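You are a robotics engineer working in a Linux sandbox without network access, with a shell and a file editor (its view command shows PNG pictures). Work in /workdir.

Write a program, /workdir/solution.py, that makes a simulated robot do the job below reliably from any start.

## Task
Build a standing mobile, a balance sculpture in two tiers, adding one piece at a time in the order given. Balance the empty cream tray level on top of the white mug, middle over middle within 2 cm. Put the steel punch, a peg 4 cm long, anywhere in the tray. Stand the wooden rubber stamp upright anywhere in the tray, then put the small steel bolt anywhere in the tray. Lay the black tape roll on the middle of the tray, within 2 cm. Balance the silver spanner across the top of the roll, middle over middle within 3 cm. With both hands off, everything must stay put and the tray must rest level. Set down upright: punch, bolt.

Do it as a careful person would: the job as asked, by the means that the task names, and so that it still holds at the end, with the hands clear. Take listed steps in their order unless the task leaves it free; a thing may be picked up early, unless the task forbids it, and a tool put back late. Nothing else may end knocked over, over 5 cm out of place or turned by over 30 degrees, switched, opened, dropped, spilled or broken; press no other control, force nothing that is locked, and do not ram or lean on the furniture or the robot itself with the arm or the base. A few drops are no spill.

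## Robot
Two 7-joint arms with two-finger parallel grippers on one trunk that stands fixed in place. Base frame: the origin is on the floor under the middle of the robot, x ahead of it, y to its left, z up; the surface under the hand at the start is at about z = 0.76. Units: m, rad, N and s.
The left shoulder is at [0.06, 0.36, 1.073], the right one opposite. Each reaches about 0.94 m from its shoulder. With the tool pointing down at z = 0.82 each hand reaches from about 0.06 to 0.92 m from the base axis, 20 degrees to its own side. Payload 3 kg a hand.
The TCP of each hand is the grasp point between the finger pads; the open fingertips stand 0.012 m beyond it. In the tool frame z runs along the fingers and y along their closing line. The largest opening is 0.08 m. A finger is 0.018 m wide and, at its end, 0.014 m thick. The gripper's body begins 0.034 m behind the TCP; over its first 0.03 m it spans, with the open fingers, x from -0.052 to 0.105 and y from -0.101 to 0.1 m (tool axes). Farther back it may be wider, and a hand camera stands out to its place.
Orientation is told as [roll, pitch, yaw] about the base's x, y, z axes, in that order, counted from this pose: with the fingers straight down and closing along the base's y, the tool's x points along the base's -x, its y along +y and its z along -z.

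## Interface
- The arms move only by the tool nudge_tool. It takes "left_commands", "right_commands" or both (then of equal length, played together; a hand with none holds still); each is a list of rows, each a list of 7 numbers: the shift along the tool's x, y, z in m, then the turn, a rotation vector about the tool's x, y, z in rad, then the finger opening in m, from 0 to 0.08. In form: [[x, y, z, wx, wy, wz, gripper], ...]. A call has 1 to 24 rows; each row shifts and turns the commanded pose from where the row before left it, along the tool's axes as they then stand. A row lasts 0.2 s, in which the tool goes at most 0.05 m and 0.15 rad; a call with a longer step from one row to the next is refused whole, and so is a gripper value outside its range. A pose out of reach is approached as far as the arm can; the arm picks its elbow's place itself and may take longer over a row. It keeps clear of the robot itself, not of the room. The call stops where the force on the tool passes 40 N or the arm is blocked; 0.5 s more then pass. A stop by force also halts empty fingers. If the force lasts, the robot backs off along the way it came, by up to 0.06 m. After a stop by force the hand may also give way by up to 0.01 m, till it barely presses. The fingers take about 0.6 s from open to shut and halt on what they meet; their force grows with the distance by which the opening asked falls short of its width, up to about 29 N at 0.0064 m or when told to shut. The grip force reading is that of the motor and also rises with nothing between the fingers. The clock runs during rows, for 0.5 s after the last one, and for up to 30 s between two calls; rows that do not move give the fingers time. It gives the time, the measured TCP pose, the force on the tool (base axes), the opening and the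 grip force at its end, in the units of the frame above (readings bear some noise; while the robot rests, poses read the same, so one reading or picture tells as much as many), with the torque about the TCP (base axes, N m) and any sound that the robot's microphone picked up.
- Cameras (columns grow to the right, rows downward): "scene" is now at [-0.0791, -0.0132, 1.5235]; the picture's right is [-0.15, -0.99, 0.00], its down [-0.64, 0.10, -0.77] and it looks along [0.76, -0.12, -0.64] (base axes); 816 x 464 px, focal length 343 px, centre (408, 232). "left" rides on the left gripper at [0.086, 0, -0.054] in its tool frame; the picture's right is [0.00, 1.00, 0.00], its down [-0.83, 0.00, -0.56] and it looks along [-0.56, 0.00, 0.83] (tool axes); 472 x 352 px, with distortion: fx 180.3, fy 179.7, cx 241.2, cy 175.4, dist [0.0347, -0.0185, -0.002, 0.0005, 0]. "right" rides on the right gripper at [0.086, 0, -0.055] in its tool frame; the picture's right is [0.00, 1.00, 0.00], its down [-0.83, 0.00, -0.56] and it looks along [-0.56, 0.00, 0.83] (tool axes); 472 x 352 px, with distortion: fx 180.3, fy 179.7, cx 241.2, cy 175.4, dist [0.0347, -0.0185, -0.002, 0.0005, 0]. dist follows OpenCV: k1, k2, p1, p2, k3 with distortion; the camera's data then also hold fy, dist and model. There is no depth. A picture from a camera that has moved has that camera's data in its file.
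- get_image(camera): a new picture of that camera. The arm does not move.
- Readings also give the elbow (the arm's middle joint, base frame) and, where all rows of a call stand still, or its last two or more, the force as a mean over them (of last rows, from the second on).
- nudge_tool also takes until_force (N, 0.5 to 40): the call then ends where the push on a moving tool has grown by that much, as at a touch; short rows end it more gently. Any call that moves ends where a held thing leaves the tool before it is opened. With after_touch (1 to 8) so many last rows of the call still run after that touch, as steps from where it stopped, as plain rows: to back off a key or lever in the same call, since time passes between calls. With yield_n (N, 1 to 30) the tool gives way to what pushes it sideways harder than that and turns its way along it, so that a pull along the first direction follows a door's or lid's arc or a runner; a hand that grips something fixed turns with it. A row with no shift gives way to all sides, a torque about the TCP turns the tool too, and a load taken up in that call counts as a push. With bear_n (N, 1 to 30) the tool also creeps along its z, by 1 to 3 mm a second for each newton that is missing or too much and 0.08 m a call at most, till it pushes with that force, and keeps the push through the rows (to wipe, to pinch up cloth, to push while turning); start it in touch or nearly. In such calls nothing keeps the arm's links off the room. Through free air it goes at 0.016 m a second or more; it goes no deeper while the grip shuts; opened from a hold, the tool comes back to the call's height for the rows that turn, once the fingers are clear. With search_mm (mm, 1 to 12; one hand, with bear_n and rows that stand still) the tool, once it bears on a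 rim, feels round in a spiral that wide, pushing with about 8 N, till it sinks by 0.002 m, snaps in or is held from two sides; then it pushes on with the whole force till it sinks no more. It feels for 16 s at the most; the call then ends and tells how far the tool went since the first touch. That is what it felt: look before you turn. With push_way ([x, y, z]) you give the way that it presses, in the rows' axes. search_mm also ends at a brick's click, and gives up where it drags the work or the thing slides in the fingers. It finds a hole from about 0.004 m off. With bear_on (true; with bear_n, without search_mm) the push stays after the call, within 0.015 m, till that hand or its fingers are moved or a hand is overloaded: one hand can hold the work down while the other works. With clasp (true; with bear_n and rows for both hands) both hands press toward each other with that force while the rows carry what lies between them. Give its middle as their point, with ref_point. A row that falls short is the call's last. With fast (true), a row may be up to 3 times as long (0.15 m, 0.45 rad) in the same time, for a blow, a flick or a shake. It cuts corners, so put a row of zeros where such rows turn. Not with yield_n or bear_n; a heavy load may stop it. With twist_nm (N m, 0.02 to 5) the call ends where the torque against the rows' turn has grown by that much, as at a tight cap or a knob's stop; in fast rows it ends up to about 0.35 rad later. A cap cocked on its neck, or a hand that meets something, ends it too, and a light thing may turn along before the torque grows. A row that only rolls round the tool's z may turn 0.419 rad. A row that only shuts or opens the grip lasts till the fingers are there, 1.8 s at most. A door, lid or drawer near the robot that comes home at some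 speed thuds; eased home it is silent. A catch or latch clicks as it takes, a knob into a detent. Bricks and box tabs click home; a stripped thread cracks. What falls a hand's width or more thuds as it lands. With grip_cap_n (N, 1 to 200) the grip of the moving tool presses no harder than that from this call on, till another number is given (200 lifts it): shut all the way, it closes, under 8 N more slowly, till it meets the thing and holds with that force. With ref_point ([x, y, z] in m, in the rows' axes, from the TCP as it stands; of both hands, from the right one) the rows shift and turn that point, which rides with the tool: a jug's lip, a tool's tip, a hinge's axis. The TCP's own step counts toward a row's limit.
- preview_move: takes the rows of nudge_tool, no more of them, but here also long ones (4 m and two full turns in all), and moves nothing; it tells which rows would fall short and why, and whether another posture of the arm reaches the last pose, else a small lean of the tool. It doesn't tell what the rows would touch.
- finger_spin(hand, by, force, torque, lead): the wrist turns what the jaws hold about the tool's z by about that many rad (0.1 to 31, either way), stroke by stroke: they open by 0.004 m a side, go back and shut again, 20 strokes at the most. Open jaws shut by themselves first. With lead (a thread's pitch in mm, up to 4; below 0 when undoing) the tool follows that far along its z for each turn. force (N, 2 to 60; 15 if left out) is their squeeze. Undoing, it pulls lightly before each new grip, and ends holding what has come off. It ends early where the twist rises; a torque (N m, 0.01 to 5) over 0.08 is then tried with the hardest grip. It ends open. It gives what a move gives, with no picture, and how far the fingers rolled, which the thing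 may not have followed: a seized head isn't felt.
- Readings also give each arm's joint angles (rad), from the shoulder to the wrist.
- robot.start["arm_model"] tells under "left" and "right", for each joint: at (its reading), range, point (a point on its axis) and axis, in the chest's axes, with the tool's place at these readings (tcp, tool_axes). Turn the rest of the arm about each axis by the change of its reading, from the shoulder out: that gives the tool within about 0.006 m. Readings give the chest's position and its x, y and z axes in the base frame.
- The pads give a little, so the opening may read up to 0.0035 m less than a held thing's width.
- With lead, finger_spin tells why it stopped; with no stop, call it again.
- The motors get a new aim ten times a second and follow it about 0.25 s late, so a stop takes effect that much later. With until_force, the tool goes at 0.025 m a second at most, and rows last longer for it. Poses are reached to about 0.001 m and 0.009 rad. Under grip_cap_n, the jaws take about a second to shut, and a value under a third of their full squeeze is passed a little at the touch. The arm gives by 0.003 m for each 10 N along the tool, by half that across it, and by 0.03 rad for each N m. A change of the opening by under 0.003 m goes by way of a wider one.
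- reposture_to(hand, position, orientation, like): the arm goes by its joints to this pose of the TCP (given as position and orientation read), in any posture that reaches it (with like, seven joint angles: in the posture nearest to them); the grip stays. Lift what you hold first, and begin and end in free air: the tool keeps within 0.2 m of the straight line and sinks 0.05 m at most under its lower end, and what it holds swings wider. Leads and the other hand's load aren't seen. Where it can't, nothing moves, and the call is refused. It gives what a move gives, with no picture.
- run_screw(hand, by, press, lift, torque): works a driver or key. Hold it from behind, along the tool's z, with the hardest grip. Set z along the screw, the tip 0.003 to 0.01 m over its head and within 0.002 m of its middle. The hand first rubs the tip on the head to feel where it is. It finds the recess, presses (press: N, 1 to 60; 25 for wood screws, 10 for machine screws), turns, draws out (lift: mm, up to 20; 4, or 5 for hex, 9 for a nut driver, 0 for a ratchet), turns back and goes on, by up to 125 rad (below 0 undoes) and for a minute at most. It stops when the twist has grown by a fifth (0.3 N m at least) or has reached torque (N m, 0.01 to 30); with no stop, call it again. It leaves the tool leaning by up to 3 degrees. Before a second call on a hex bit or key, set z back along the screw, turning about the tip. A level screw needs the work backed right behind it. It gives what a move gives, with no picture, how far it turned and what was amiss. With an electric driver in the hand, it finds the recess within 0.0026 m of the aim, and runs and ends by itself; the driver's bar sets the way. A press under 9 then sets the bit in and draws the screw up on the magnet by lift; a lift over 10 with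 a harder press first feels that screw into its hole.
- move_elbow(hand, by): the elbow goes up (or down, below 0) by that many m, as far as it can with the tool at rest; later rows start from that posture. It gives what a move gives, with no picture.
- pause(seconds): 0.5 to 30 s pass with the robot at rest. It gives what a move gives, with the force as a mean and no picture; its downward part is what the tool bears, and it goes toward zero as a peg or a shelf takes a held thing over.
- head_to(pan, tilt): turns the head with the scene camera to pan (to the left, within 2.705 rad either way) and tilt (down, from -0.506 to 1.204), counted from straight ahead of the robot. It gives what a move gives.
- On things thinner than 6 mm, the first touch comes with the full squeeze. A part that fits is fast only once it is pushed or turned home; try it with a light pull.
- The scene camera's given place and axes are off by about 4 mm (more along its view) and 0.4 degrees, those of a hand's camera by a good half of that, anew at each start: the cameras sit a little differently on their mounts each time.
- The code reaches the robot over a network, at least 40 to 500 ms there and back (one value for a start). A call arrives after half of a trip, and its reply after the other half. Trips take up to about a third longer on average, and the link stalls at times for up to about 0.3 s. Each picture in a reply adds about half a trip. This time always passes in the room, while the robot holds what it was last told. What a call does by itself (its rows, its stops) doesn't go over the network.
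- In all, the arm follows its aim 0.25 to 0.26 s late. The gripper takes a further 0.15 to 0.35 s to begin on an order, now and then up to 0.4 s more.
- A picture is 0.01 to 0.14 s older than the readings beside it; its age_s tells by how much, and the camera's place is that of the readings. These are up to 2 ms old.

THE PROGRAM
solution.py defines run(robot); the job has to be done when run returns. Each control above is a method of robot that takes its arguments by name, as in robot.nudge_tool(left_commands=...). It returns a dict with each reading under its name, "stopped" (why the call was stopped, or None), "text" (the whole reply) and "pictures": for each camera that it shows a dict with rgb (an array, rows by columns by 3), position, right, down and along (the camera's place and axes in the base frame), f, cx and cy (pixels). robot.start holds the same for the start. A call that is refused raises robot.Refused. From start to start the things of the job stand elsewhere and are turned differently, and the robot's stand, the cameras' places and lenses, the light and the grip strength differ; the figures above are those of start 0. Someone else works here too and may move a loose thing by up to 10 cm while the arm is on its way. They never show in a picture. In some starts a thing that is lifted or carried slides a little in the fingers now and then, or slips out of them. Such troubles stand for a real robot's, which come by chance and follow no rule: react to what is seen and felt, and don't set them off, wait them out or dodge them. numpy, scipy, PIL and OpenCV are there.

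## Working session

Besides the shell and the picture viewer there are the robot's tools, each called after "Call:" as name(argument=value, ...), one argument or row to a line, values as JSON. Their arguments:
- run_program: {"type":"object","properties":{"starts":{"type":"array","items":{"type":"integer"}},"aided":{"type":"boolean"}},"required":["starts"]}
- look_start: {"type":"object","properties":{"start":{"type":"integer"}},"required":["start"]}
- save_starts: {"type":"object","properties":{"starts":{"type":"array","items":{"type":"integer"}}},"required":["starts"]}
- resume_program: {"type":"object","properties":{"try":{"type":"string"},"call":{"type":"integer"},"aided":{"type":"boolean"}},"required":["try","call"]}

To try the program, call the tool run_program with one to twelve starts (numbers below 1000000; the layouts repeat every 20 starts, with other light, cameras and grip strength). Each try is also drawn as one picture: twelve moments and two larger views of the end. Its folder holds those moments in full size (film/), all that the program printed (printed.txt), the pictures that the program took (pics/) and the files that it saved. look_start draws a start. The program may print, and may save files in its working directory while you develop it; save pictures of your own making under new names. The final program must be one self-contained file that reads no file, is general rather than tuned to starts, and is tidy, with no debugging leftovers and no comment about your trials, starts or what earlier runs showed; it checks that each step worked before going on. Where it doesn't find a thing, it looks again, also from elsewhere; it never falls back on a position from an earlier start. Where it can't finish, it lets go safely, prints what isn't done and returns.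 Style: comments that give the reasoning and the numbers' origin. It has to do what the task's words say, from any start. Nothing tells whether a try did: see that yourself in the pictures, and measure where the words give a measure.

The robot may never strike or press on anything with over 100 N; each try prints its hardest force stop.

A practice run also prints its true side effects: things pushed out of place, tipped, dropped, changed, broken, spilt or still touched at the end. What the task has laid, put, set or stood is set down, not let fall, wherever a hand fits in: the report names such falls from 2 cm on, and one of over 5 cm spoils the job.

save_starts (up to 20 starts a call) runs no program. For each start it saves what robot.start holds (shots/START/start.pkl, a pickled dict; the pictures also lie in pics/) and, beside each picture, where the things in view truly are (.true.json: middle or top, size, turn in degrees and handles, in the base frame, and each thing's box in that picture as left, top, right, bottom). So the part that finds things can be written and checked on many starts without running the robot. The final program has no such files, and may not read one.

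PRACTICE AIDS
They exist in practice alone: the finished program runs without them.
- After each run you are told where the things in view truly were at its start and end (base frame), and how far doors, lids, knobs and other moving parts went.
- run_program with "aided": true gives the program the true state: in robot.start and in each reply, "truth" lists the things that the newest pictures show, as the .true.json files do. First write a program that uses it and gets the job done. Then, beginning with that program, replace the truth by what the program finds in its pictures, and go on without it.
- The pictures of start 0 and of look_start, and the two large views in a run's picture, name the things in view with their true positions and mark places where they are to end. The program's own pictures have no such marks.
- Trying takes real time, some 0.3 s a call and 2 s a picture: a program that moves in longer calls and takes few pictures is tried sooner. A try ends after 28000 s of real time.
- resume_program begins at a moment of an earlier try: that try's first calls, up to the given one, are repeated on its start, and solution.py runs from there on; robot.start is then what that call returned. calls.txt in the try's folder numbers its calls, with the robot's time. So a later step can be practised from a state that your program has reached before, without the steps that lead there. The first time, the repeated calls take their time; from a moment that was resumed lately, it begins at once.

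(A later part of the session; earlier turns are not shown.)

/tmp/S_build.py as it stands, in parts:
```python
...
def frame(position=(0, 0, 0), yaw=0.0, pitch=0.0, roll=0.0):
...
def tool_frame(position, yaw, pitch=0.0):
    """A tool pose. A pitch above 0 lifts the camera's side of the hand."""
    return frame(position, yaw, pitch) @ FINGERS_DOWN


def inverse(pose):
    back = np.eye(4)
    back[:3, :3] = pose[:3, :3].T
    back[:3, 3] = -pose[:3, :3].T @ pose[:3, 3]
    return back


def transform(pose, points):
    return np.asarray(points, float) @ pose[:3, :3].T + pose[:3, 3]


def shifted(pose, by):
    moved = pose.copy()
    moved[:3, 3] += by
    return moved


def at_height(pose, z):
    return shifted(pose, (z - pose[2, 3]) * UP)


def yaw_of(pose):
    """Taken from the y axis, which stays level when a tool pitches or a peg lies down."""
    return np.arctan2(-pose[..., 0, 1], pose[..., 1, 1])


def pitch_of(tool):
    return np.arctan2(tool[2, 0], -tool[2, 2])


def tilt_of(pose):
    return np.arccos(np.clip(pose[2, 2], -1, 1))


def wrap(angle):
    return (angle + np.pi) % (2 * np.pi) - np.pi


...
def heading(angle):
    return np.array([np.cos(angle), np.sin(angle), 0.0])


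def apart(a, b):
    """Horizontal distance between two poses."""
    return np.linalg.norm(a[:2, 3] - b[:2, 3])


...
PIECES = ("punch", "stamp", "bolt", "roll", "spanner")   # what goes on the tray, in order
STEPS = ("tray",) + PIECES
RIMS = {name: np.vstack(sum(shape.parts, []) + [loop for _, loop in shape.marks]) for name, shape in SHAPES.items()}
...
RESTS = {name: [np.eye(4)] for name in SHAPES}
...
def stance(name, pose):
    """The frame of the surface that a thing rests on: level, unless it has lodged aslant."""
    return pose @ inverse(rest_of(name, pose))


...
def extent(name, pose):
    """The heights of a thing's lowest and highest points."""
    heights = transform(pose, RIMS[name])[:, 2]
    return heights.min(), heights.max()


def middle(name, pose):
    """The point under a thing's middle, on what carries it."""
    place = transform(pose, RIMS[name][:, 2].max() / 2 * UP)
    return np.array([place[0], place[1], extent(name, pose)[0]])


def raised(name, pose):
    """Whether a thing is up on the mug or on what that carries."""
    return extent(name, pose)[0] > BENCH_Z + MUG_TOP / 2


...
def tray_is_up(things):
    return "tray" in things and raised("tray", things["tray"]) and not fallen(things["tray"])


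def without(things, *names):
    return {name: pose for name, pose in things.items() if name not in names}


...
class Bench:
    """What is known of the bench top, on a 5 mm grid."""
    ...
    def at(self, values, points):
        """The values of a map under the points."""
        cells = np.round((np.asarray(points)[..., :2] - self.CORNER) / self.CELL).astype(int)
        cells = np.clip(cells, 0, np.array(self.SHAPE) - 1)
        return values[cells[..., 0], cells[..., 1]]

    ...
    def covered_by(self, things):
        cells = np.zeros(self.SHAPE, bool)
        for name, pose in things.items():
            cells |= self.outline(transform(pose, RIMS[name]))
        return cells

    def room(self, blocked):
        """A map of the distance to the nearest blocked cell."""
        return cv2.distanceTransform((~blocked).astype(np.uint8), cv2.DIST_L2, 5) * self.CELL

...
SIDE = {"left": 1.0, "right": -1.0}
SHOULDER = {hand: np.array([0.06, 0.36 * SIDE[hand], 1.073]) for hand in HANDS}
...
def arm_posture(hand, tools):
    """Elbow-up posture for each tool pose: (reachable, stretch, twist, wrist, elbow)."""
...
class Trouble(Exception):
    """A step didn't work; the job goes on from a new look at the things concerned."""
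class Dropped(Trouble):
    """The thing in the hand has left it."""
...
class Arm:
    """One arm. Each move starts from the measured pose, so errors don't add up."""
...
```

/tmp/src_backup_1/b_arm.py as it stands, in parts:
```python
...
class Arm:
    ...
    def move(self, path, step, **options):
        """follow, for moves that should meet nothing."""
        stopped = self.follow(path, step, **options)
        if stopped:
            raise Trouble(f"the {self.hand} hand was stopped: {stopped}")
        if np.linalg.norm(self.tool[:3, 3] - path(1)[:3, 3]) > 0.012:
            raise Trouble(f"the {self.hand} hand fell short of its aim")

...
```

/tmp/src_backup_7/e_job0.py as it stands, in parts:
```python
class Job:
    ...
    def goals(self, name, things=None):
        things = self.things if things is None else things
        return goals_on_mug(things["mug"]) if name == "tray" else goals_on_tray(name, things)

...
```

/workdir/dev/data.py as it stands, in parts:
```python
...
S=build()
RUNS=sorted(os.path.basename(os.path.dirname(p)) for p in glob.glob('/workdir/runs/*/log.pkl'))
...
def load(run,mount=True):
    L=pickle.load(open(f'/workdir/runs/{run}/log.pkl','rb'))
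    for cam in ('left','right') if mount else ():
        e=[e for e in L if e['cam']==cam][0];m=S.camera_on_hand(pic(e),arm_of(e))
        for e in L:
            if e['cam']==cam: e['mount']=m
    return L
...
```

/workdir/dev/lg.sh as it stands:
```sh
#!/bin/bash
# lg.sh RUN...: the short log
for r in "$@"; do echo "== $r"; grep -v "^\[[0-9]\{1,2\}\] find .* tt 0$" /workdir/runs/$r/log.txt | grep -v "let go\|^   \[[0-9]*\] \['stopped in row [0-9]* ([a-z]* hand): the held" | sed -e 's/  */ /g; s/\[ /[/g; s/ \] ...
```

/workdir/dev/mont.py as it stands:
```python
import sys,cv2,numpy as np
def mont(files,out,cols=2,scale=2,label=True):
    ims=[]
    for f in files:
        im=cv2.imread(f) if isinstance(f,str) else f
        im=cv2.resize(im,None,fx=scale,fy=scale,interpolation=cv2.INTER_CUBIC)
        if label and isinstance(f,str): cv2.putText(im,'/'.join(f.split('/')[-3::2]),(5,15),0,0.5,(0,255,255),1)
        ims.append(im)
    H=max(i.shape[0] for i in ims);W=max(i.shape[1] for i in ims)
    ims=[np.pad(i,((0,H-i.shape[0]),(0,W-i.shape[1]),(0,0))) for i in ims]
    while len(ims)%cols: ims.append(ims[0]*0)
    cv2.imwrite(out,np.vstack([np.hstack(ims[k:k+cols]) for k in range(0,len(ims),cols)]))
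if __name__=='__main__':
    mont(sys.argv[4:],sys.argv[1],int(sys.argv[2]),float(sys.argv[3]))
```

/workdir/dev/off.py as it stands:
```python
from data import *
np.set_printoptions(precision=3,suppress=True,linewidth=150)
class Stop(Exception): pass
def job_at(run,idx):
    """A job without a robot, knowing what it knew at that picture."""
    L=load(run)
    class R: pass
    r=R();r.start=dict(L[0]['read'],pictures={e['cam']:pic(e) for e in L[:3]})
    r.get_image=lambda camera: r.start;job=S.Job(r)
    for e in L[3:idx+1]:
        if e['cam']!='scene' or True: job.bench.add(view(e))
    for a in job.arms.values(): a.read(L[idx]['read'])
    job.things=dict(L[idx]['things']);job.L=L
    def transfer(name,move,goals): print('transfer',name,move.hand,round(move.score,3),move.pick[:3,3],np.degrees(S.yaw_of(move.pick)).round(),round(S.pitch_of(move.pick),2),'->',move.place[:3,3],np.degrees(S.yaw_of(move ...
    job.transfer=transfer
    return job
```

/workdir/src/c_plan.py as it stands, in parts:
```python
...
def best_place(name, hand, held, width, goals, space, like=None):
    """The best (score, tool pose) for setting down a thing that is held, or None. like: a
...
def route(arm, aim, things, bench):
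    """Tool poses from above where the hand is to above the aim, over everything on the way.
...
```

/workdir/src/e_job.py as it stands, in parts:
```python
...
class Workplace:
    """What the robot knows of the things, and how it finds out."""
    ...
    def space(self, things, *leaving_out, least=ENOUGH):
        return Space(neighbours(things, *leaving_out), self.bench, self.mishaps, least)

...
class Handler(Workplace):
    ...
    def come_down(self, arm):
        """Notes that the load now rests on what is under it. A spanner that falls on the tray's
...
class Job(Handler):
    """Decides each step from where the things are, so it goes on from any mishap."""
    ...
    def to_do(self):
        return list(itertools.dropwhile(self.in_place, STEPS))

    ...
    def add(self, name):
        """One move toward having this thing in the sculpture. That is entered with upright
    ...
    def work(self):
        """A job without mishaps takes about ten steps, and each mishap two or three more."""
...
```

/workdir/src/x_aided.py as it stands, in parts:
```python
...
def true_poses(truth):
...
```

```bash
cd /workdir/dev; W=170 ./lg.sh 024_start124 024_start131 | head -70; grep -h "turn_over\|FLIP\|find spanner\|Looking" ../runs/024_start120/log.txt ../runs/024_start136/log.txt | cut -c1-150
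```

```text
== 024_start124
[15] find tray pics 9-9 at [0.51 -0.357 0.76] tilt 0 | err [0 1 0] tt 0
[17] find mug pics 10-10 at [0.505 0.124 0.76] tilt 0 | err [-1 0 0] tt 0
[19] find roll pics 11-11 at [0.741 0.137 0.76] tilt 0 | err [0 0 0] tt 0
[23] find stamp pics 12-12 at [0.411 0.346 0.76] tilt 0 | err [0 1 0] tt 0
[25] find spanner pics 13-13 at [0.596 0.489 0.76] tilt 0 | err [1 1 0] tt 1
[27] find punch pics 14-14 at [0.409 0.256 0.76] tilt 0 | err [1 1 0] tt 0
[29] find bolt pics 15-15 at [0.422 0.027 0.76] tilt 0 | err [0 0 0] tt 0
FLIP ('left', np.float64(0.018))
[29] turn_over left 0.018 [0.596 0.412 0.773]
[49] find spanner pics 19-19 at [0.595 0.492 0.76] tilt 180 | err [1 -1 0] tt 179
[49] take punch left 0.025 pick [0.409 0.256 0.788] yaw 75 -> [0.45 0.5 0.788] yaw -0
[68] set_down punch pics 25-25 at [0.45 0.5 0.76] tilt 0 | err [1 0 0] tt 0
[68] take bolt right 0.030 pick [0.422 0.027 0.781] yaw 75 -> [0.48 -0.13 0.781] yaw 45
! something near the bolt isn't where it was.
 [72] pic 26 hand at [0.422 0.028 0.882]
[76] find mug pics 27-28 at [0.485 0.076 0.76] tilt 0 | err [-1 0 0] tt 0
[79] take tray right 0.033 pick [0.51 -0.264 0.779] yaw -180 -> [0.551 0.142 0.874] yaw 135
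[105] set_down tray pics 36-36 at [0.484 0.078 0.855] tilt 0 | err [0 0 0] tt 0
[105] take punch left 0.024 pick [0.45 0.5 0.788] yaw -45 -> [0.428 0.134 0.887] yaw -45
[131] set_down punch pics 43-43 at [0.427 0.134 0.859] tilt 0 | err [0 -1 0] tt 0
[131] take stamp right 0.027 pick [0.411 0.346 0.815] yaw 61 -> [0.542 0.02 0.914] yaw 135
[156] set_down stamp pics 50-50 at [0.543 0.02 0.859] tilt 0 | err [-1 1 0] tt 0
Stuck: the bolt can't be moved from where it is.
[156] take stamp right 0.030 pick [0.543 0.02 0.914] yaw 136 -> [0.66 -0.1 0.815] yaw 45
[175] set_down stamp pics 56-56 at [0.659 -0.1 0.76] tilt 0 | err [0 1 0] tt 0
[175] take punch left 0.023 pick [0.427 0.134 0.887] yaw -45 -> [0.6 0.29 0.788] yaw -30
[195] set_down punch pics 62-62 at [0.6 0.29 0.76] tilt 0 | err [1 -1 0] tt 0
[195] take tray right 0.023 pick [0.419 0.012 0.874] yaw -45 -> [0.57 -0.433 0.779] yaw -0
[216] set_down tray pics 68-68 at [0.568 -0.34 0.76] tilt 0 | err [0 1 0] tt 0
Stuck: the bolt can't be moved from where it is.
LEFT ['tray', 'punch', 'stamp', 'bolt', 'roll', 'spanner'] cpu 117
== 024_start131
[15] find tray pics 9-9 at [0.554 -0.3 0.76] tilt 0 | err [-5 0 0] tt 0
[17] find mug pics 10-10 at [0.572 -0.127 0.76] tilt 0 | err [1 1 0] tt 0
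[19] find roll pics 11-11 at [0.796 -0.012 0.76] tilt 0 | err [1 0 0] tt 0
[23] find stamp pics 12-12 at [0.465 0.338 0.76] tilt 0 | err [0 2 0] tt 0
[25] find spanner pics 13-13 at [0.666 0.166 0.76] tilt 0 | err [1 1 0] tt 1
[27] find punch pics 14-14 at [0.52 0.373 0.76] tilt 0 | err [0 1 0] tt 0
[29] find bolt pics 15-15 at [0.447 0.073 0.76] tilt 0 | err [0 0 0] tt 0
FLIP None
[29] take spanner left 0.034 pick [0.666 0.166 0.773] yaw -90 -> [0.66 0.17 0.773] yaw -135
[54] set_down spanner pics 21-21 at [0.66 0.17 0.76] tilt 0 | err [0 -1 0] tt 1
FLIP ('left', np.float64(0.017))
[54] turn_over left 0.017 [0.606 0.115 0.773]
[73] find spanner pics 25-25 at [0.664 0.172 0.76] tilt 180 | err [0 -2 0] tt 179
[77] take tray right 0.033 pick [0.554 -0.393 0.779] yaw -0 -> [0.526 -0.207 0.874] yaw -30
! the tray isn't where it was.
 [81] pic 28 hand at [0.555 -0.392 0.812]
[84] find tray pics 29-29 at [0.555 -0.299 0.76] tilt 0 | err [-4 1 0] tt 0
[86] take tray right 0.033 pick [0.555 -0.392 0.779] yaw 0 -> [0.526 -0.207 0.874] yaw -30
[114] set_down tray pics 37-37 at [0.574 -0.126 0.855] tilt 0 | err [0 0 0] tt 0
[114] take punch left 0.022 pick [0.52 0.373 0.788] yaw 30 pitch 0.45 -> [0.54 0.47 0.788] yaw -15 pitch 0.45
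[136] set_down punch pics 43-43 at [0.539 0.47 0.76] tilt 0 | err [0 0 0] tt 0
[136] take punch left 0.024 pick [0.539 0.47 0.788] yaw -30 -> [0.505 -0.086 0.887] yaw -30
[161] set_down punch pics 50-50 at [0.505 -0.086 0.859] tilt 0 | err [1 -1 0] tt 0
[161] take stamp left 0.030 pick [0.465 0.338 0.815] yaw -36 -> [0.51 0.23 0.815] yaw -45
[182] set_down stamp pics 56-56 at [0.511 0.231 0.76] tilt 0 | err [1 -1 0] tt 0
[182] take stamp right 0.034 pick [0.511 0.231 0.815] yaw 72 -> [0.645 -0.168 0.914] yaw -30
[207] set_down stamp pics 63-63 at [0.645 -0.168 0.859] tilt 0 | err [1 -1 0] tt 0
[207] take bolt left 0.023 pick [0.447 0.073 0.781] yaw -75 -> [0.551 -0.048 0.88] yaw -105
[232] set_down bolt pics 70-70 at [0.551 -0.049 0.859] tilt 0 | err [0 -1 0] tt 0
[232] take roll left 0.020 pick [0.772 0.03 0.794] yaw 30 -> [0.587 -0.08 0.893] yaw -15
[253] set_down roll pics 77-77 at [0.575 -0.127 0.859] tilt 0 | err [0 -1 0] tt 0
[253] turn_over left 0.017 [0.718 0.227 0.773]
! the spanner isn't where it was.
 [260] pic 79 hand at [0.715 0.226 0.795]
[265] find spanner pics 80-81 at [0.573 0.204 0.76] tilt 180 | err [-1 -1 0] tt 179
[265] turn_over left 0.017 [0.627 0.258 0.773]
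[286] find spanner pics 85-85 at [0.568 0.199 0.76] tilt 0 | err [0 -1 0] tt 1
[25] find spanner pics 13-13 at [0.504 0.381 0.76 ] tilt 0 | err [ 1. -0.  0.] true tilt 1
FLIP None
FLIP ('left', np.float64(0.018))
[55] turn_over left 0.018 [0.569 0.453 0.773]
[76] find spanner pics 25-25 at [0.568 0.535 0.76 ] tilt 180 | err [ 1. -0.  0.] true tilt 179
[264] turn_over left 0.018 [0.566 0.611 0.773]
[286] find spanner pics 77-77 at [0.57  0.531 0.76 ] tilt 0 | err [-0.  0.  0.] true tilt 1
[22] find spanner pics 12-12 at [ 0.743 -0.154  0.76 ] tilt 0 | err [ 1. -1.  0.] true tilt 1
FLIP None
FLIP None
Looking again: the tray slipped out of the hand.
Looking again: the tray slipped out of the hand.
Looking again: the punch slipped out of the hand.
```

View /workdir/runs/024_start124/film.png

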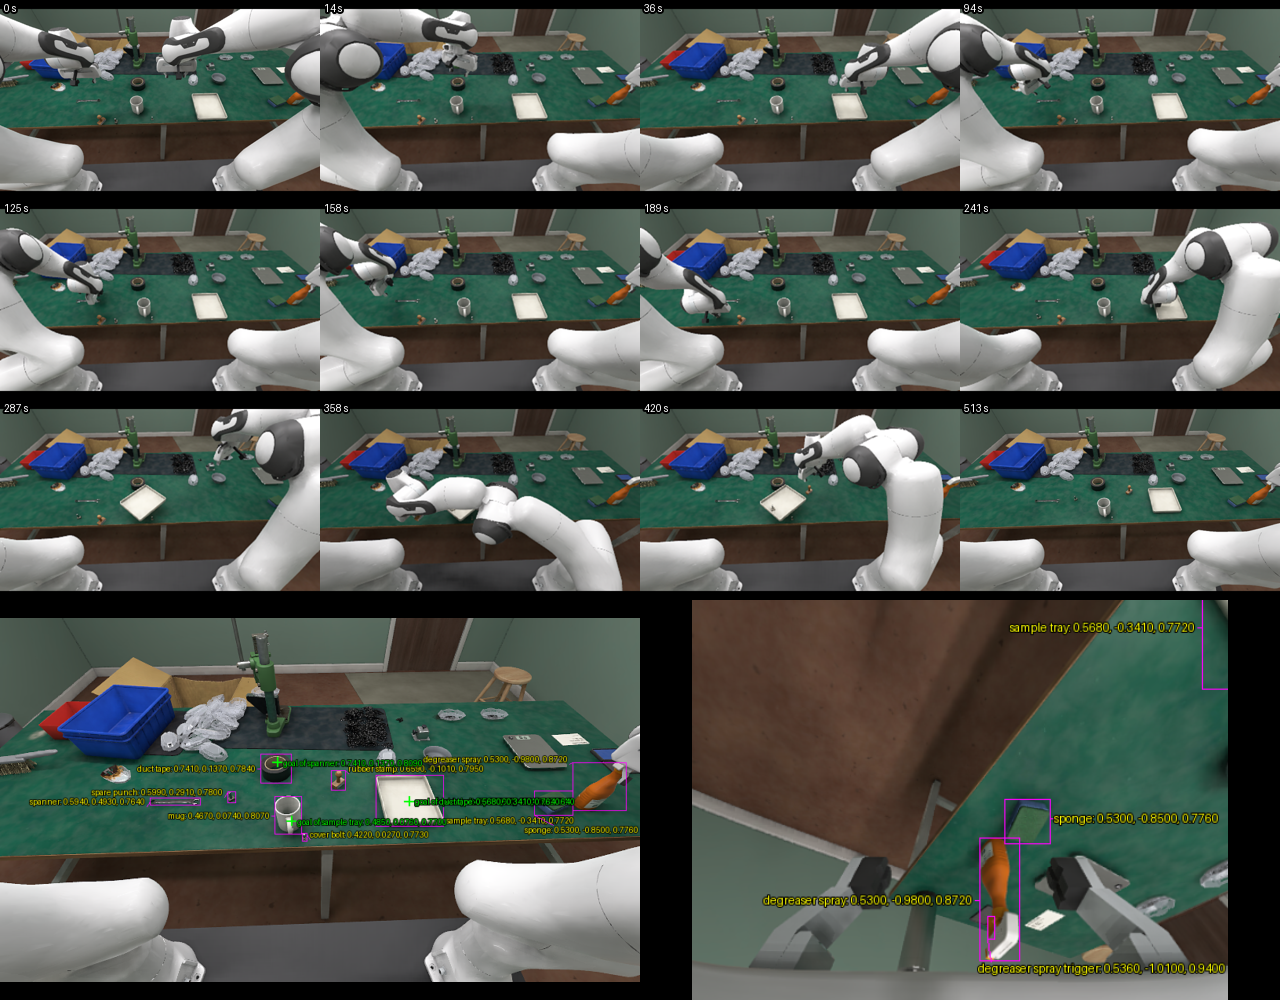

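```bash
cd /workdir/dev; cat fake.py; cat lay.py | head -40; cat > mv.py <<'E'
from data import *
# mover events in aided runs: jumps of true poses while not held
for run in RUNS:
    try: L=pickle.load(open(f'/workdir/runs/{run}/log.pkl','rb'))
    except Exception: continue
    if not L[0].get('truth'): continue
    last={};taken=set()
    for i,e in enumerate(L):
        T=S.true_poses(e['truth'])
        if e['tag'].startswith('check_hold'): taken.add(e['tag'].split(':')[1].split()[0])
        for n,(p,t) in T.items():
            if n in last and n not in taken and t<3 and p[2,3]<0.762 and S.apart(p,last[n])>0.008:
                now={**last,**{k:v[0] for k,v in T.items()}}
                a=S.transform(p,S.RIMS[n])[:,:2];g={m:np.linalg.norm(a[:,None]-S.transform(q,S.RIMS[m])[None,:,:2],axis=2).min() for m,q in now.items() if m!=n and q[2,3]<0.77}
                m=min(g,key=g.get);print(run,i,e['tag'][:22],n,'%.3f'%S.apart(p,last[n]),'turn %.0f'%np.degrees(S.wrap(S.yaw_of(p)-S.yaw_of(last[n]))),'gap',m,'%.3f'%g[m])
            last[n]=p
        if e['tag'].startswith('set_down'): taken.discard(e['tag'].split(':')[1].split()[0])
E
OMP_NUM_THREADS=1 python mv.py
```

```text
# kinematic stand-in for the robot, to test planning offline
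import sys,pickle,json,time,numpy as np
sys.path.insert(0,'/workdir')
import solution as S
from scipy.spatial.transform import Rotation as Rot
class Fake:
    class Refused(Exception): pass
    def __init__(s,i):
        s.start=pickle.load(open(f'/workdir/shots/{i}/start.pkl','rb'))
        s.T={t['name']:t for t in json.load(open(f'/workdir/shots/{i}/pics/000_scene.true.json'))['things'] if 'centre' in t and t['name'] in S.TRUE_NAMES}
        s.start['truth']=[dict(t) for t in s.T.values()]
        s.r={k:v for k,v in s.start.items() if k!='pictures'};s.held={};s.calls=0
        s.tool={h:S.Arm(s,h).tool for h in S.HANDS};s.g={h:0.08 for h in S.HANDS}
    def reply(s):
        for h in S.HANDS:
            t=s.tool[h];s.r[h+'_position']=np.round(t[:3,3],4).tolist()
            s.r[h+'_orientation']=Rot.from_matrix((t@S.FINGERS_DOWN)[:3,:3]).as_euler('xyz').tolist()
            s.r[h+'_joint angles']=[0]*6+[S.arm_posture(h,t[None])[2][0]];s.r[h+'_finger_gap']=max(s.g[h],0.01)
        s.r['truth']=[dict(t) for t in s.T.values()];s.r['text']='';s.r['stopped']=None;s.calls+=1
        return dict(s.r)
    def nudge_tool(s,until_force=None,**kw):
        (k,rows),=kw.items();h=k.split('_')[0]
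        assert len(rows)<=24
        for w in rows:
            assert np.linalg.norm(w[:3])<=0.05 and np.linalg.norm(w[3:6])<=0.15,w
            d=np.eye(4);d[:3,3]=w[:3];d[:3,:3]=Rot.from_rotvec(w[3:6]).as_matrix()
            if until_force==0.6: d[:3,3]*=12/18
            old=s.tool[h];s.tool[h]=old@d
            p=S.arm_posture(h,s.tool[h][None])
            if p[1][0]>0.716: print('  !! stretched',h,p[1])
            if w[6]==0 and h not in s.held:
                s.held[h]=min(s.T,key=lambda n:abs(np.linalg.norm(np.array(s.T[n]['centre'][:2])-old[:2,3])-{'sample tray':0.093,'duct tape':0.048}.get(n,0)))
            if w[6]>0: s.held.pop(h,None)
            s.g[h]=w[6]
            if h in s.held:
                t=s.T[s.held[h]];M=s.tool[h]@S.inverse(old)
                t['centre']=S.transform(M,t['centre']).tolist();t['yaw']+=np.degrees(S.yaw_of(M))
        return s.reply()
    def get_image(s,camera):
        r=s.reply();r['pictures']={camera:s.start['pictures'][camera]};return r
    def head_to(s,**k): return s.reply()
    def pause(s,**k): return s.reply()
if __name__=='__main__':
    import io,contextlib
    for i in map(int,sys.argv[1:]):
        f=Fake(i);t=time.time();buf=io.StringIO()
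        with contextlib.redirect_stdout(buf):
            try: S.Job(S.Tap(f)).work()
            except Exception as e:
                import traceback;print(traceback.format_exc())
        print('==',i,'calls',f.calls,'%.1fs'%(time.time()-t))
        print('\n'.join(l for l in buf.getvalue().split('\n') if not l.startswith(('gap','touch','placed','   [','END')) and l))
from data import *
import json
for k in range(20):
    T={}
    for f in glob.glob(f'/workdir/shots/{k}/pics/*.true.json'):
        j=json.load(open(f));j=j if isinstance(j,list) else j.get('things',j)
        T.update(S.true_poses(j))
    m=T['mug'][0][:3,3];o=[]
    for n in ('roll','spanner','punch','stamp','bolt','tray'):
        if n in T: d=T[n][0][:3,3]-m;o.append('%s %.2f@%4.0f'%(n[:2],np.linalg.norm(d[:2]),np.degrees(np.arctan2(d[1],d[0]))))
    d=T['spanner'][0][:3,3]-m if 'spanner' in T else [0,1];a=np.arctan2(d[1],d[0])+np.pi/2
    r=[min(np.linalg.norm((m+s*0.082*S.heading(a)-S.SHOULDER[h])[:2]) for h in S.HANDS) for s in(-1,1)]
    print(k,np.round(m[:2],2),' '.join(o),np.round(sorted(r),2))
005_start0 16 near tray tray 0.053 turn 1 gap bolt 0.061
005_start16 53 near roll roll 0.066 turn 4 gap mug 0.209
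005_start8 41 trouble roll roll 0.032 turn 1 gap spanner 0.267
005_start8 64 trouble spanner spanner 0.079 turn -30 gap mug 0.556
006_start23 34 trouble stamp stamp 0.012 turn -8 gap spanner 0.048
006_start24 19 over bolt bolt 0.159 turn -78 gap tray 0.124
006_start25 45 near spanner spanner 0.068 turn 0 gap mug 0.202
006_start26 52 near roll roll 0.101 turn 1 gap spanner 0.034
006_start27 12 trouble tray tray 0.020 turn 0 gap mug 0.070
006_start32 23 near tray tray 0.080 turn 0 gap mug 0.117
006_start33 48 trouble spanner spanner 0.011 turn -7 gap mug 0.375
006_start35 53 near roll roll 0.052 turn -1 gap mug 0.213
006_start35 65 trouble spanner spanner 0.049 turn -20 gap mug 0.319Traceback (most recent call last):
  File "/workdir/dev/mv.py", line 10, in <module>
    if e['tag'].startswith('check_hold'): taken.add(e['tag'].split(':')[1].split()[0])
                                                    ~~~~~~~~~~~~~~~~~~~^^^
IndexError: list index out of range
```

```bash
cd /workdir/dev; sed -i "s/if e\['tag'\].startswith('check_hold'):/if e['tag'].startswith('check_hold:'):/; s/if e\['tag'\].startswith('set_down'):/if e['tag'].startswith('set_down:'):/" mv.py; OMP_NUM_THREADS=1 python mv.py | tail -n +14 | grep -v trouble
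```

```text
010_start19 40 find:stamp dev_run stamp 0.298 turn -70 gap bolt 0.077
010_start23 23 sight:tray take tray 0.058 turn 4 gap mug 0.218
010_start24 32 find:tray dev_run tray 0.012 turn 0 gap bolt 0.112
010_start24 63 sight:roll take roll 0.066 turn 3 gap mug 0.172
010_start27 52 find:roll dev_run roll 0.015 turn 2 gap spanner 0.322
010_start27 68 sight:spanner take spanner 0.093 turn -1 gap mug 0.383
012_start3 33 find:punch dev_run punch 0.039 turn -9 gap spanner 0.075
013_start11 10 inspect:roll find mug 0.076 turn -2 gap spanner 0.076
013_start4 116 sight:spanner take spanner 0.088 turn -3 gap mug 0.254
013_start9 32 sight:tray take tray 0.092 turn 1 gap mug 0.192
013_start9 40 inspect:tray find tray 0.145 turn 62 gap mug 0.011
013_start9 104 inspect:tray find spanner 0.139 turn -26 gap mug 0.121
014_start51 14 close_view:bolt find mug 0.079 turn -2 gap tray 0.046
015_start41 20 close_view:bolt find bolt 0.118 turn -97 gap punch 0.117
015_start41 27 close_view:tray find tray 0.009 turn 0 gap mug 0.095
015_start76 19 close_view:bolt find bolt 0.048 turn -38 gap roll 0.115
015_start76 52 close_view:punch find punch 0.038 turn -11 gap stamp 0.153
016_start45 18 sight:tray take tray 0.083 turn 1 gap mug 0.191
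016_start45 62 noted note spanner 0.035 turn 21 gap mug 0.064
016_start46 71 close_view:spanner fin spanner 0.081 turn -50 gap mug 0.256
016_start47 73 close_view:spanner fin spanner 0.047 turn -6 gap mug 0.234
017_start46 61 close_view:tray find roll 0.070 turn -7 gap spanner 0.117
018_start46 64 sight:spanner take spanner 0.099 turn 10 gap mug 0.247
018_start47 73 close_view:spanner fin spanner 0.112 turn 5 gap mug 0.172
018_start50 65 sight:spanner take spanner 0.059 turn -11 gap mug 0.297
022_start45 94 check_hold carry spanner 0.056 turn 33 gap mug 0.040
024_start124 16 sight:spanner grip mug 0.052 turn -3 gap bolt 0.029
024_start136 55 close_view:punch find punch 0.039 turn -21 gap stamp 0.150
```

```bash
cd /workdir/dev; cat > mkb.py <<'E'
# benches and things of the 20 layouts after the survey
from off import *
out={}
for s in range(100,120):
    run=('019' if s<110 else '021')+f'_start{s}'
    if s==111: run='024_start131'
    L=load(run);idx=next(i for i,e in enumerate(L) if e['tag'].startswith('sight'))
    job=job_at(run,idx)
    import json
    T={}
    for f in glob.glob(f'/workdir/shots/{s%20}/pics/*.true.json'): T.update(S.true_poses(json.load(open(f))['things']))
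    things={n:S.at_height(p,0.76) for n,(p,t) in T.items()}
    job.bench.bare|=job.bench.covered_by(things)|job.bench.covered_by(job.things)
    out[s%20]=dict(things=things,bare=job.bench.bare,top=job.bench.top,camera={h:a.camera for h,a in job.arms.items()})
    print(s,idx,len(things),end='; ')
pickle.dump(out,open('benches.pkl','wb'))
E
cat > sim.py <<'E'
# planning-level simulation: perfect sight and motion, random moves by the other person and random drops
from data import *
import sys,io,contextlib,time,traceback
np.set_printoptions(precision=3,suppress=True,linewidth=150)
B=pickle.load(open('/workdir/dev/benches.pkl','rb'))
def gap(n,p,things):
    a=S.transform(p,S.RIMS[n])[::2,:2];g=1
    for m,q in things.items():
        if m==n or S.raised(m,q) and m!='tray': continue
        b=S.transform(q,S.RIMS[m])[::2,:2]
        if cv2.intersectConvexConvex(cv2.convexHull(a.astype(np.float32)),cv2.convexHull(b.astype(np.float32)))[0]>0: return 0
        g=min(g,np.linalg.norm(a[:,None]-b,axis=2).min())
    return g
class Sim(S.Job):
    def __init__(s,layout,rng):
        S.Workplace.__init__=lambda self,robot: None
        S.Job.__init__(s,None);b=B[layout];s.rng=rng
        s.bench=S.Bench();s.bench.bare=b['bare'].copy();s.bench.top=b['top'];s.things=dict(b['things']);s.true=dict(s.things)
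        s.unsure=set();s.doubted={};s.aim=None;s.mishaps=[];s.begun=False;s.arms={};s.moves=0;s.event=None
        for h in S.HANDS:
            a=s.arms[h]=S.Arm.__new__(S.Arm);a.hand=h;a.load=a.held=None;a.camera=b['camera'][h];a.opening=0.08;a.gap=0.08
            a.tool=S.tool_frame(S.SHOULDER[h]+0.45*S.heading(S.SIDE[h]),S.SIDE[h]);a.joints=[0]*7
    def shove(s,n,least,most):
        clutter=s.bench.room(s.bench.clutter());edge=s.bench.room(~s.bench.top)
        for k in range(60):
            p=S.shifted(s.true[n],s.rng.uniform(0.05,0.1)*S.heading(s.rng.uniform(0,6.3)));P=S.transform(p,S.RIMS[n])
            g=gap(n,p,s.true)
            if least<g<most and s.bench.at(clutter,P).min()>0.015 and s.bench.at(edge,P).min()>0:
                print('MOVED',n,p[:3,3],'gap %.3f'%g,'tries',k);s.true[n]=p;s.unsure.add(n);return True
        print('NOT MOVED')
    def find(s,name,*a): s.things[name]=s.true[name];s.unsure.discard(name)
    def survey(s): s.things.update(s.true)
    def glance(s,*names): return True
    def grip(s,name,move):
        s.begun=True;a=s.arms[move.hand];s.aim=move.hand,move.pick
        if s.event and s.event[0]=='move' and s.event[1] in (name,'mug'):
            n=s.event[1];e=s.event;s.event=None
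            if s.shove(n,*e[2:]): raise S.Trouble('moved')
        s.moves+=1
        print(' take',name,move.hand,'%.3f'%move.score,move.pick[:3,3],'yaw %.0f pitch %.2f'%(np.degrees(S.yaw_of(move.pick)),S.pitch_of(move.pick)),'->',move.place[:3,3])
        a.tool=move.pick;a.gap=move.hold.width;a.opening=0;a.load=name;a.held=S.inverse(a.tool)@s.things[name];a.joints=[0]*6+[S.arm_posture(a.hand,a.tool[None])[2][0]]
        return a
    def take(s,name,move): return s.grip(name,move)
    def carry(s,arm,goals,like=None,regrip=False):
        name=arm.load;best=S.best_place(name,arm.hand,arm.held,arm.gap,goals(),s.space(s.things,name),like)
        if not best: raise S.Trouble('no room')
        s.aim=arm.hand,best[1]
        if s.event and s.event[0]=='drop' and s.event[1]==name:
            tools=S.route(arm,best[1],S.without(s.things,name),s.bench)
            for k in range(200):
                t=tools[s.rng.integers(len(tools))];h=S.extent(name,t@arm.held)[0]-0.76
                if h<s.event[2]: continue
                rest=S.RESTS[name][s.rng.integers(len(S.RESTS[name]))]
                p=S.frame(S.middle(name,t@arm.held)*[1,1,0]+0.76*S.UP+s.rng.normal(0,0.012+0.3*h,3)*[1,1,0],s.rng.uniform(0,6.3))@rest
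                obstacles=S.without(s.true,'tray') if S.tray_is_up(s.true) and name!='tray' else s.true
                if gap(name,p,obstacles)>0.001 and s.bench.at(s.bench.top&s.bench.bare,S.transform(p,S.RIMS[name])).all():
                    s.event=None;s.true[name]=p;arm.tool=t;print('DROPPED',name,p[:3,3],'tilt %.0f'%np.degrees(S.tilt_of(p)),'from %.3f'%h,'gap %.3f'%gap(name,p,s.true));raise S.Dropped('slipped')
        return best[1]
    def set_down(s,arm,place):
        name=arm.load;arm.tool=place;s.come_down(arm);s.true[name]=s.things[name];return set(s.things)
    def turn_over(s,move):
        a=s.grip('spanner',move);a.load=None;p=s.things['spanner'];print(' turned')
        s.true['spanner']=s.things['spanner']=S.frame(S.middle('spanner',p),np.arctan2(-p[1,0],-p[0,0]))
    def travel(s,hand,aim): raise Toppled()
    def topple(s,name):
        try: S.Job.topple(s,name)
        except Toppled: pass
        p=s.things[name];print(' toppled');s.true[name]=s.things[name]=S.frame(S.middle(name,p),S.yaw_of(S.stance(name,p)))@S.RESTS[name][1]
class Toppled(Exception): pass
def one(seed,kind):
    rng=np.random.default_rng(seed);job=Sim(seed%20,rng);buf=io.StringIO();t=time.time()
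    if kind=='mug': job.event=('move','mug',0.02,0.06)
    if kind=='move': job.event=('move',S.STEPS[rng.integers(6)],0.02,0.06)
    if kind=='any': job.event=('move',(S.STEPS+('mug',))[rng.integers(7)],0.02,1)
    if kind=='drop': job.event=('drop',S.STEPS[rng.integers(6)],0)
    if kind=='high': job.event=('drop',S.PIECES[rng.integers(5)],0.06)
    with contextlib.redirect_stdout(buf):
        try: job.work()
        except Exception: print('CRASH',traceback.format_exc())
    return job,buf.getvalue(),time.time()-t
if __name__=='__main__':
    kind=sys.argv[1];seeds=eval(sys.argv[2]);verbose=len(sys.argv)>3
    for seed in seeds:
        job,log,t=one(seed,kind);left=job.to_do()
        ev=[l for l in log.split('\n') if l.startswith(('MOVED','DROPPED','NOT','Stuck','CRASH'))]
        print('FAIL' if left else 'ok',kind,seed,'moves',job.moves,'%.0fs'%t,' | '.join(ev)[:170],flush=True)
        if verbose: print(log)
E
export OMP_NUM_THREADS=1; python mkb.py; echo; timeout 400 python sim.py mug "range(6)"
```

```text
100 16 7; 101 16 7; 102 16 7; 103 16 7; 104 16 7; 105 17 7; 106 16 7; 107 17 7; 108 17 7; 109 16 7; 110 16 7; 111 16 7; 112 16 7; 113 17 7; 114 16 7; 115 17 7; 116 15 7; 117 16 7; 118 16 7; 119 17 7; 
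ok mug 0 moves 9 12s MOVED mug [ 0.637 -0.091  0.76 ] gap 0.037 tries 3
ok mug 1 moves 8 5s MOVED mug [ 0.654 -0.179  0.76 ] gap 0.022 tries 6
ok mug 2 moves 7 6s MOVED mug [ 0.586 -0.082  0.76 ] gap 0.048 tries 2
ok mug 3 moves 7 5s MOVED mug [ 0.467 -0.057  0.76 ] gap 0.034 tries 9
ok mug 4 moves 8 6s MOVED mug [0.592 0.172 0.76 ] gap 0.056 tries 1
ok mug 5 moves 9 6s MOVED mug [0.564 0.09  0.76 ] gap 0.033 tries 1
```

```bash
cd /workdir/dev; export OMP_NUM_THREADS=1; (timeout 560 python sim.py mug "range(6,200)" > /tmp/s_mug.txt & timeout 560 python sim.py move "range(200)" > /tmp/s_move.txt; wait); wc -l /tmp/s_mug.txt /tmp/s_move.txt; grep -c "NOT" /tmp/s_mug.txt /tmp/s_move.txt; grep -h "FAIL\|Stuck" /tmp/s_mug.txt /tmp/s_move.txt
```

```text
   73 /tmp/s_mug.txt
   92 /tmp/s_move.txt
  165 total
/tmp/s_mug.txt:8
/tmp/s_move.txt:35
ok mug 58 moves 13 24s MOVED mug [ 0.539 -0.085  0.76 ] gap 0.029 tries 1 | Stuck: the bolt can't be moved from where it is.
```

```bash
cd /workdir/dev; export OMP_NUM_THREADS=1; sed -i "s/    if kind=='move':/    if kind=='tight': job.event=('move','mug',0.015,0.032)\n    if kind=='move':/" sim.py; (timeout 1500 python sim.py drop "range(200)" > /tmp/s_drop.txt & timeout 750 python sim.py high "range(200)" > /tmp/s_high.txt; timeout 750 python sim.py tight "range(200)" > /tmp/s_tight.txt; wait); wc -l /tmp/s_{drop,high,tight}.txt; grep -c "NOT" /tmp/s_tight.txt; grep -h "FAIL\|Stuck" /tmp/s_{drop,high,tight}.txt
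```

```text
Still running in the background as job /tmp/bash_jobs.1000/109d4e507436 (pid 8373).
```

```bash
cat /tmp/bash_jobs.1000/109d4e507436/stdout; grep -c DROPPED /tmp/s_drop.txt /tmp/s_high.txt
```

```text
  154 /tmp/s_drop.txt
   33 /tmp/s_high.txt
   97 /tmp/s_tight.txt
  284 total
11
ok drop 0 moves 21 18s DROPPED spanner [0.613 0.187 0.774] tilt 90 from 0.138 gap 0.052 | Stuck: the spanner can't be moved from where it is.
ok drop 4 moves 18 39s DROPPED roll [0.505 0.237 0.76 ] tilt 0 from 0.187 gap 0.000 | Stuck: the roll can't be moved from where it is.
ok drop 9 moves 14 11s DROPPED stamp [0.586 0.086 0.79 ] tilt 108 from 0.138 gap 0.028 | Stuck: the stamp can't be moved from where it is.
ok drop 13 moves 19 23s DROPPED spanner [ 0.643 -0.027  0.775] tilt 90 from 0.165 gap 0.000 | Stuck: the spanner can't be moved from where it is.
ok drop 17 moves 18 41s DROPPED roll [0.666 0.015 0.76 ] tilt 0 from 0.178 gap 0.000 | Stuck: the roll can't be moved from where it is.
ok drop 18 moves 19 24s DROPPED spanner [ 0.554 -0.023  0.76 ] tilt 0 from 0.138 gap 0.000 | Stuck: the spanner can't be moved from where it is.
ok drop 19 moves 16 21s DROPPED bolt [ 0.565 -0.102  0.767] tilt 96 from 0.138 gap 0.000 | Stuck: the bolt can't be moved from where it is.
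ok drop 22 moves 17 34s DROPPED roll [0.682 0.069 0.76 ] tilt 0 from 0.138 gap 0.000 | Stuck: the roll can't be moved from where it is.
ok drop 24 moves 15 14s DROPPED stamp [0.504 0.203 0.773] tilt 90 from 0.138 gap 0.000 | Stuck: the stamp can't be moved from where it is.
FAIL drop 28 moves 7 11s DROPPED bolt [ 0.668 -0.239  0.76 ] tilt 0 from 0.138 gap 0.000 | Stuck: the bolt can't be moved from where it is. | Stuck: the bolt can't be moved from where it is.
ok drop 31 moves 17 21s DROPPED bolt [ 0.531 -0.177  0.767] tilt 96 from 0.138 gap 0.000 | Stuck: the bolt can't be moved from where it is.
ok drop 63 moves 14 12s DROPPED stamp [ 0.416 -0.049  0.79 ] tilt 108 from 0.138 gap 0.001 | Stuck: the stamp can't be moved from where it is.
ok drop 65 moves 11 9s DROPPED punch [0.494 0.179 0.773] tilt 101 from 0.056 gap 0.039 | Stuck: the punch can't be moved from where it is.
ok drop 66 moves 22 37s DROPPED spanner [0.678 0.099 0.775] tilt 90 from 0.165 gap 0.050 | Stuck: the spanner can't be moved from where it is.
ok drop 68 moves 15 9s DROPPED stamp [ 0.614 -0.172  0.773] tilt 90 from 0.138 gap 0.012 | Stuck: the stamp can't be moved from where it is.
ok drop 80 moves 21 30s DROPPED spanner [0.562 0.062 0.76 ] tilt 0 from 0.156 gap 0.000 | Stuck: the spanner can't be moved from where it is.
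ok drop 82 moves 17 36s DROPPED roll [0.666 0.073 0.76 ] tilt 0 from 0.187 gap 0.000 | Stuck: the roll can't be moved from where it is.
ok drop 98 moves 14 10s DROPPED stamp [ 0.655 -0.141  0.79 ] tilt 108 from 0.138 gap 0.000 | Stuck: the stamp can't be moved from where it is.
ok drop 100 moves 18 17s DROPPED roll [0.841 0.033 0.76 ] tilt 0 from 0.138 gap 0.004 | Stuck: the roll can't be moved from where it is.
FAIL drop 105 moves 4 5s DROPPED punch [0.753 0.07  0.799] tilt 180 from 0.138 gap 0.033 | Stuck: the punch can't be moved from where it is. | Stuck: the punch can't be moved from where it is.
FAIL drop 115 moves 7 14s DROPPED bolt [ 0.637 -0.073  0.76 ] tilt 0 from 0.138 gap 0.000 | Stuck: the bolt can't be moved from where it is. | Stuck: the bolt can't be moved from where it is.
ok drop 118 moves 13 9s DROPPED stamp [ 0.606 -0.222  0.773] tilt 90 from 0.138 gap 0.000 | Stuck: the stamp can't be moved from where it is.
ok drop 122 moves 19 19s DROPPED spanner [0.622 0.139 0.76 ] tilt 0 from 0.165 gap 0.012 | Stuck: the spanner can't be moved from where it is.
FAIL drop 124 moves 13 22s DROPPED spanner [0.613 0.162 0.76 ] tilt 0 from 0.165 gap 0.000 | Stuck: the spanner can't be moved from where it is. | Stuck: the spanner can't be moved from where it is
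ok drop 125 moves 12 23s DROPPED stamp [0.512 0.045 0.76 ] tilt 0 from 0.138 gap 0.000 | Stuck: the stamp can't be moved from where it is.
ok drop 126 moves 13 13s DROPPED punch [ 0.706 -0.078  0.773] tilt 101 from 0.138 gap 0.005 | Stuck: the punch can't be moved from where it is.
FAIL drop 130 moves 12 38s DROPPED roll [ 0.817 -0.061  0.76 ] tilt 0 from 0.138 gap 0.000 | Stuck: the roll can't be moved from where it is. | Stuck: the roll can't be moved from where it is.
FAIL drop 133 moves 7 17s DROPPED bolt [ 0.565 -0.125  0.76 ] tilt 0 from 0.138 gap 0.000 | Stuck: the bolt can't be moved from where it is. | Stuck: the bolt can't be moved from where it is.
ok drop 134 moves 18 29s DROPPED roll [ 0.668 -0.115  0.76 ] tilt 0 from 0.138 gap 0.000 | Stuck: the roll can't be moved from where it is.
FAIL drop 143 moves 53 60s DROPPED spanner [0.539 0.057 0.774] tilt 90 from 0.152 gap 0.075 | Stuck: the spanner can't be moved from where it is.
ok drop 145 moves 14 20s DROPPED bolt [0.538 0.103 0.76 ] tilt 0 from 0.138 gap 0.000 | Stuck: the bolt can't be moved from where it is.
FAIL drop 146 moves 13 32s DROPPED spanner [ 0.581 -0.052  0.768] tilt 180 from 0.165 gap 0.000 | Stuck: the spanner can't be moved from where it is. | Stuck: the spanner can't be moved from where 
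ok high 0 moves 21 18s DROPPED spanner [0.613 0.187 0.774] tilt 90 from 0.138 gap 0.052 | Stuck: the spanner can't be moved from where it is.
ok high 4 moves 18 40s DROPPED roll [0.505 0.237 0.76 ] tilt 0 from 0.187 gap 0.000 | Stuck: the roll can't be moved from where it is.
ok high 9 moves 16 22s DROPPED bolt [0.6   0.036 0.767] tilt 96 from 0.138 gap 0.000 | Stuck: the bolt can't be moved from where it is.
ok high 12 moves 18 39s DROPPED roll [ 0.63 -0.16  0.76] tilt 0 from 0.143 gap 0.000 | Stuck: the roll can't be moved from where it is.
ok high 13 moves 19 17s DROPPED spanner [ 0.643 -0.027  0.775] tilt 90 from 0.165 gap 0.000 | Stuck: the spanner can't be moved from where it is.
FAIL high 15 moves 58 57s DROPPED spanner [0.675 0.012 0.774] tilt 90 from 0.165 gap 0.000 | Stuck: the spanner can't be moved from where it is.
ok high 16 moves 16 14s DROPPED bolt [ 0.53  -0.532  0.767] tilt 96 from 0.100 gap 0.016 | Stuck: the bolt can't be moved from where it is.
ok high 17 moves 18 37s DROPPED roll [0.666 0.015 0.76 ] tilt 0 from 0.178 gap 0.000 | Stuck: the roll can't be moved from where it is.
ok high 18 moves 19 27s DROPPED spanner [ 0.554 -0.023  0.76 ] tilt 0 from 0.138 gap 0.000 | Stuck: the spanner can't be moved from where it is.
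ok high 19 moves 16 22s DROPPED bolt [ 0.565 -0.102  0.767] tilt 96 from 0.138 gap 0.000 | Stuck: the bolt can't be moved from where it is.
FAIL high 20 moves 13 21s DROPPED spanner [0.649 0.072 0.76 ] tilt 0 from 0.165 gap 0.000 | Stuck: the spanner can't be moved from where it is. | Stuck: the spanner can't be moved from where it is
ok high 21 moves 16 31s DROPPED stamp [ 0.701 -0.016  0.76 ] tilt 0 from 0.138 gap 0.000 | Stuck: the stamp can't be moved from where it is.
ok high 22 moves 17 32s DROPPED roll [0.682 0.069 0.76 ] tilt 0 from 0.138 gap 0.000 | Stuck: the roll can't be moved from where it is.
ok high 23 moves 11 13s DROPPED punch [ 0.517 -0.033  0.76 ] tilt 0 from 0.122 gap 0.000 | Stuck: the punch can't be moved from where it is.
ok high 24 moves 15 17s DROPPED stamp [0.504 0.203 0.773] tilt 90 from 0.138 gap 0.000 | Stuck: the stamp can't be moved from where it is.
ok high 25 moves 14 19s DROPPED bolt [ 0.631 -0.039  0.76 ] tilt 0 from 0.138 gap 0.000 | Stuck: the bolt can't be moved from where it is.
ok high 27 moves 12 7s DROPPED punch [ 0.781 -0.138  0.76 ] tilt 0 from 0.138 gap 0.000 | Stuck: the punch can't be moved from where it is.
FAIL high 29 moves 58 89s DROPPED spanner [0.545 0.106 0.774] tilt 90 from 0.165 gap 0.026 | Stuck: the spanner can't be moved from where it is.
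ok high 30 moves 13 15s DROPPED punch [ 0.611 -0.092  0.769] tilt 96 from 0.138 gap 0.000 | Stuck: the punch can't be moved from where it is.
ok high 31 moves 17 22s DROPPED bolt [ 0.531 -0.177  0.767] tilt 96 from 0.138 gap 0.000 | Stuck: the bolt can't be moved from where it is.
ok high 32 moves 22 27s DROPPED spanner [ 0.658 -0.026  0.774] tilt 90 from 0.165 gap 0.000 | Stuck: the spanner can't be moved from where it is.
FAIL tight 2 moves 6 23s MOVED mug [ 0.557 -0.093  0.76 ] gap 0.019 tries 8 | Stuck: the bolt can't be moved from where it is. | Stuck: the bolt can't be moved from where it is.
FAIL tight 16 moves 6 12s MOVED mug [ 0.438 -0.524  0.76 ] gap 0.032 tries 17 | Stuck: the bolt can't be moved from where it is. | Stuck: the bolt can't be moved from where it is.
ok tight 18 moves 13 21s MOVED mug [ 0.533 -0.085  0.76 ] gap 0.028 tries 23 | Stuck: the bolt can't be moved from where it is.
FAIL tight 24 moves 7 25s MOVED mug [0.495 0.072 0.76 ] gap 0.020 tries 12 | Stuck: the bolt can't be moved from where it is. | Stuck: the bolt can't be moved from where it is.
FAIL tight 36 moves 6 11s MOVED mug [ 0.457 -0.548  0.76 ] gap 0.027 tries 6 | Stuck: the bolt can't be moved from where it is. | Stuck: the bolt can't be moved from where it is.
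FAIL tight 38 moves 7 19s MOVED mug [ 0.552 -0.068  0.76 ] gap 0.018 tries 11 | Stuck: the bolt can't be moved from where it is. | Stuck: the bolt can't be moved from where it is.
FAIL tight 56 moves 6 11s MOVED mug [ 0.457 -0.528  0.76 ] gap 0.016 tries 16 | Stuck: the bolt can't be moved from where it is. | Stuck: the bolt can't be moved from where it is.
ok tight 58 moves 13 21s MOVED mug [ 0.539 -0.085  0.76 ] gap 0.029 tries 1 | Stuck: the bolt can't be moved from where it is.
FAIL tight 76 moves 6 12s MOVED mug [ 0.457 -0.531  0.76 ] gap 0.017 tries 3 | Stuck: the bolt can't be moved from where it is. | Stuck: the bolt can't be moved from where it is.
FAIL tight 96 moves 7 16s MOVED mug [ 0.456 -0.463  0.76 ] gap 0.020 tries 27 | Stuck: the bolt can't be moved from where it is. | Stuck: the bolt can't be moved from where it is.
/tmp/s_drop.txt:151
/tmp/s_high.txt:33
```

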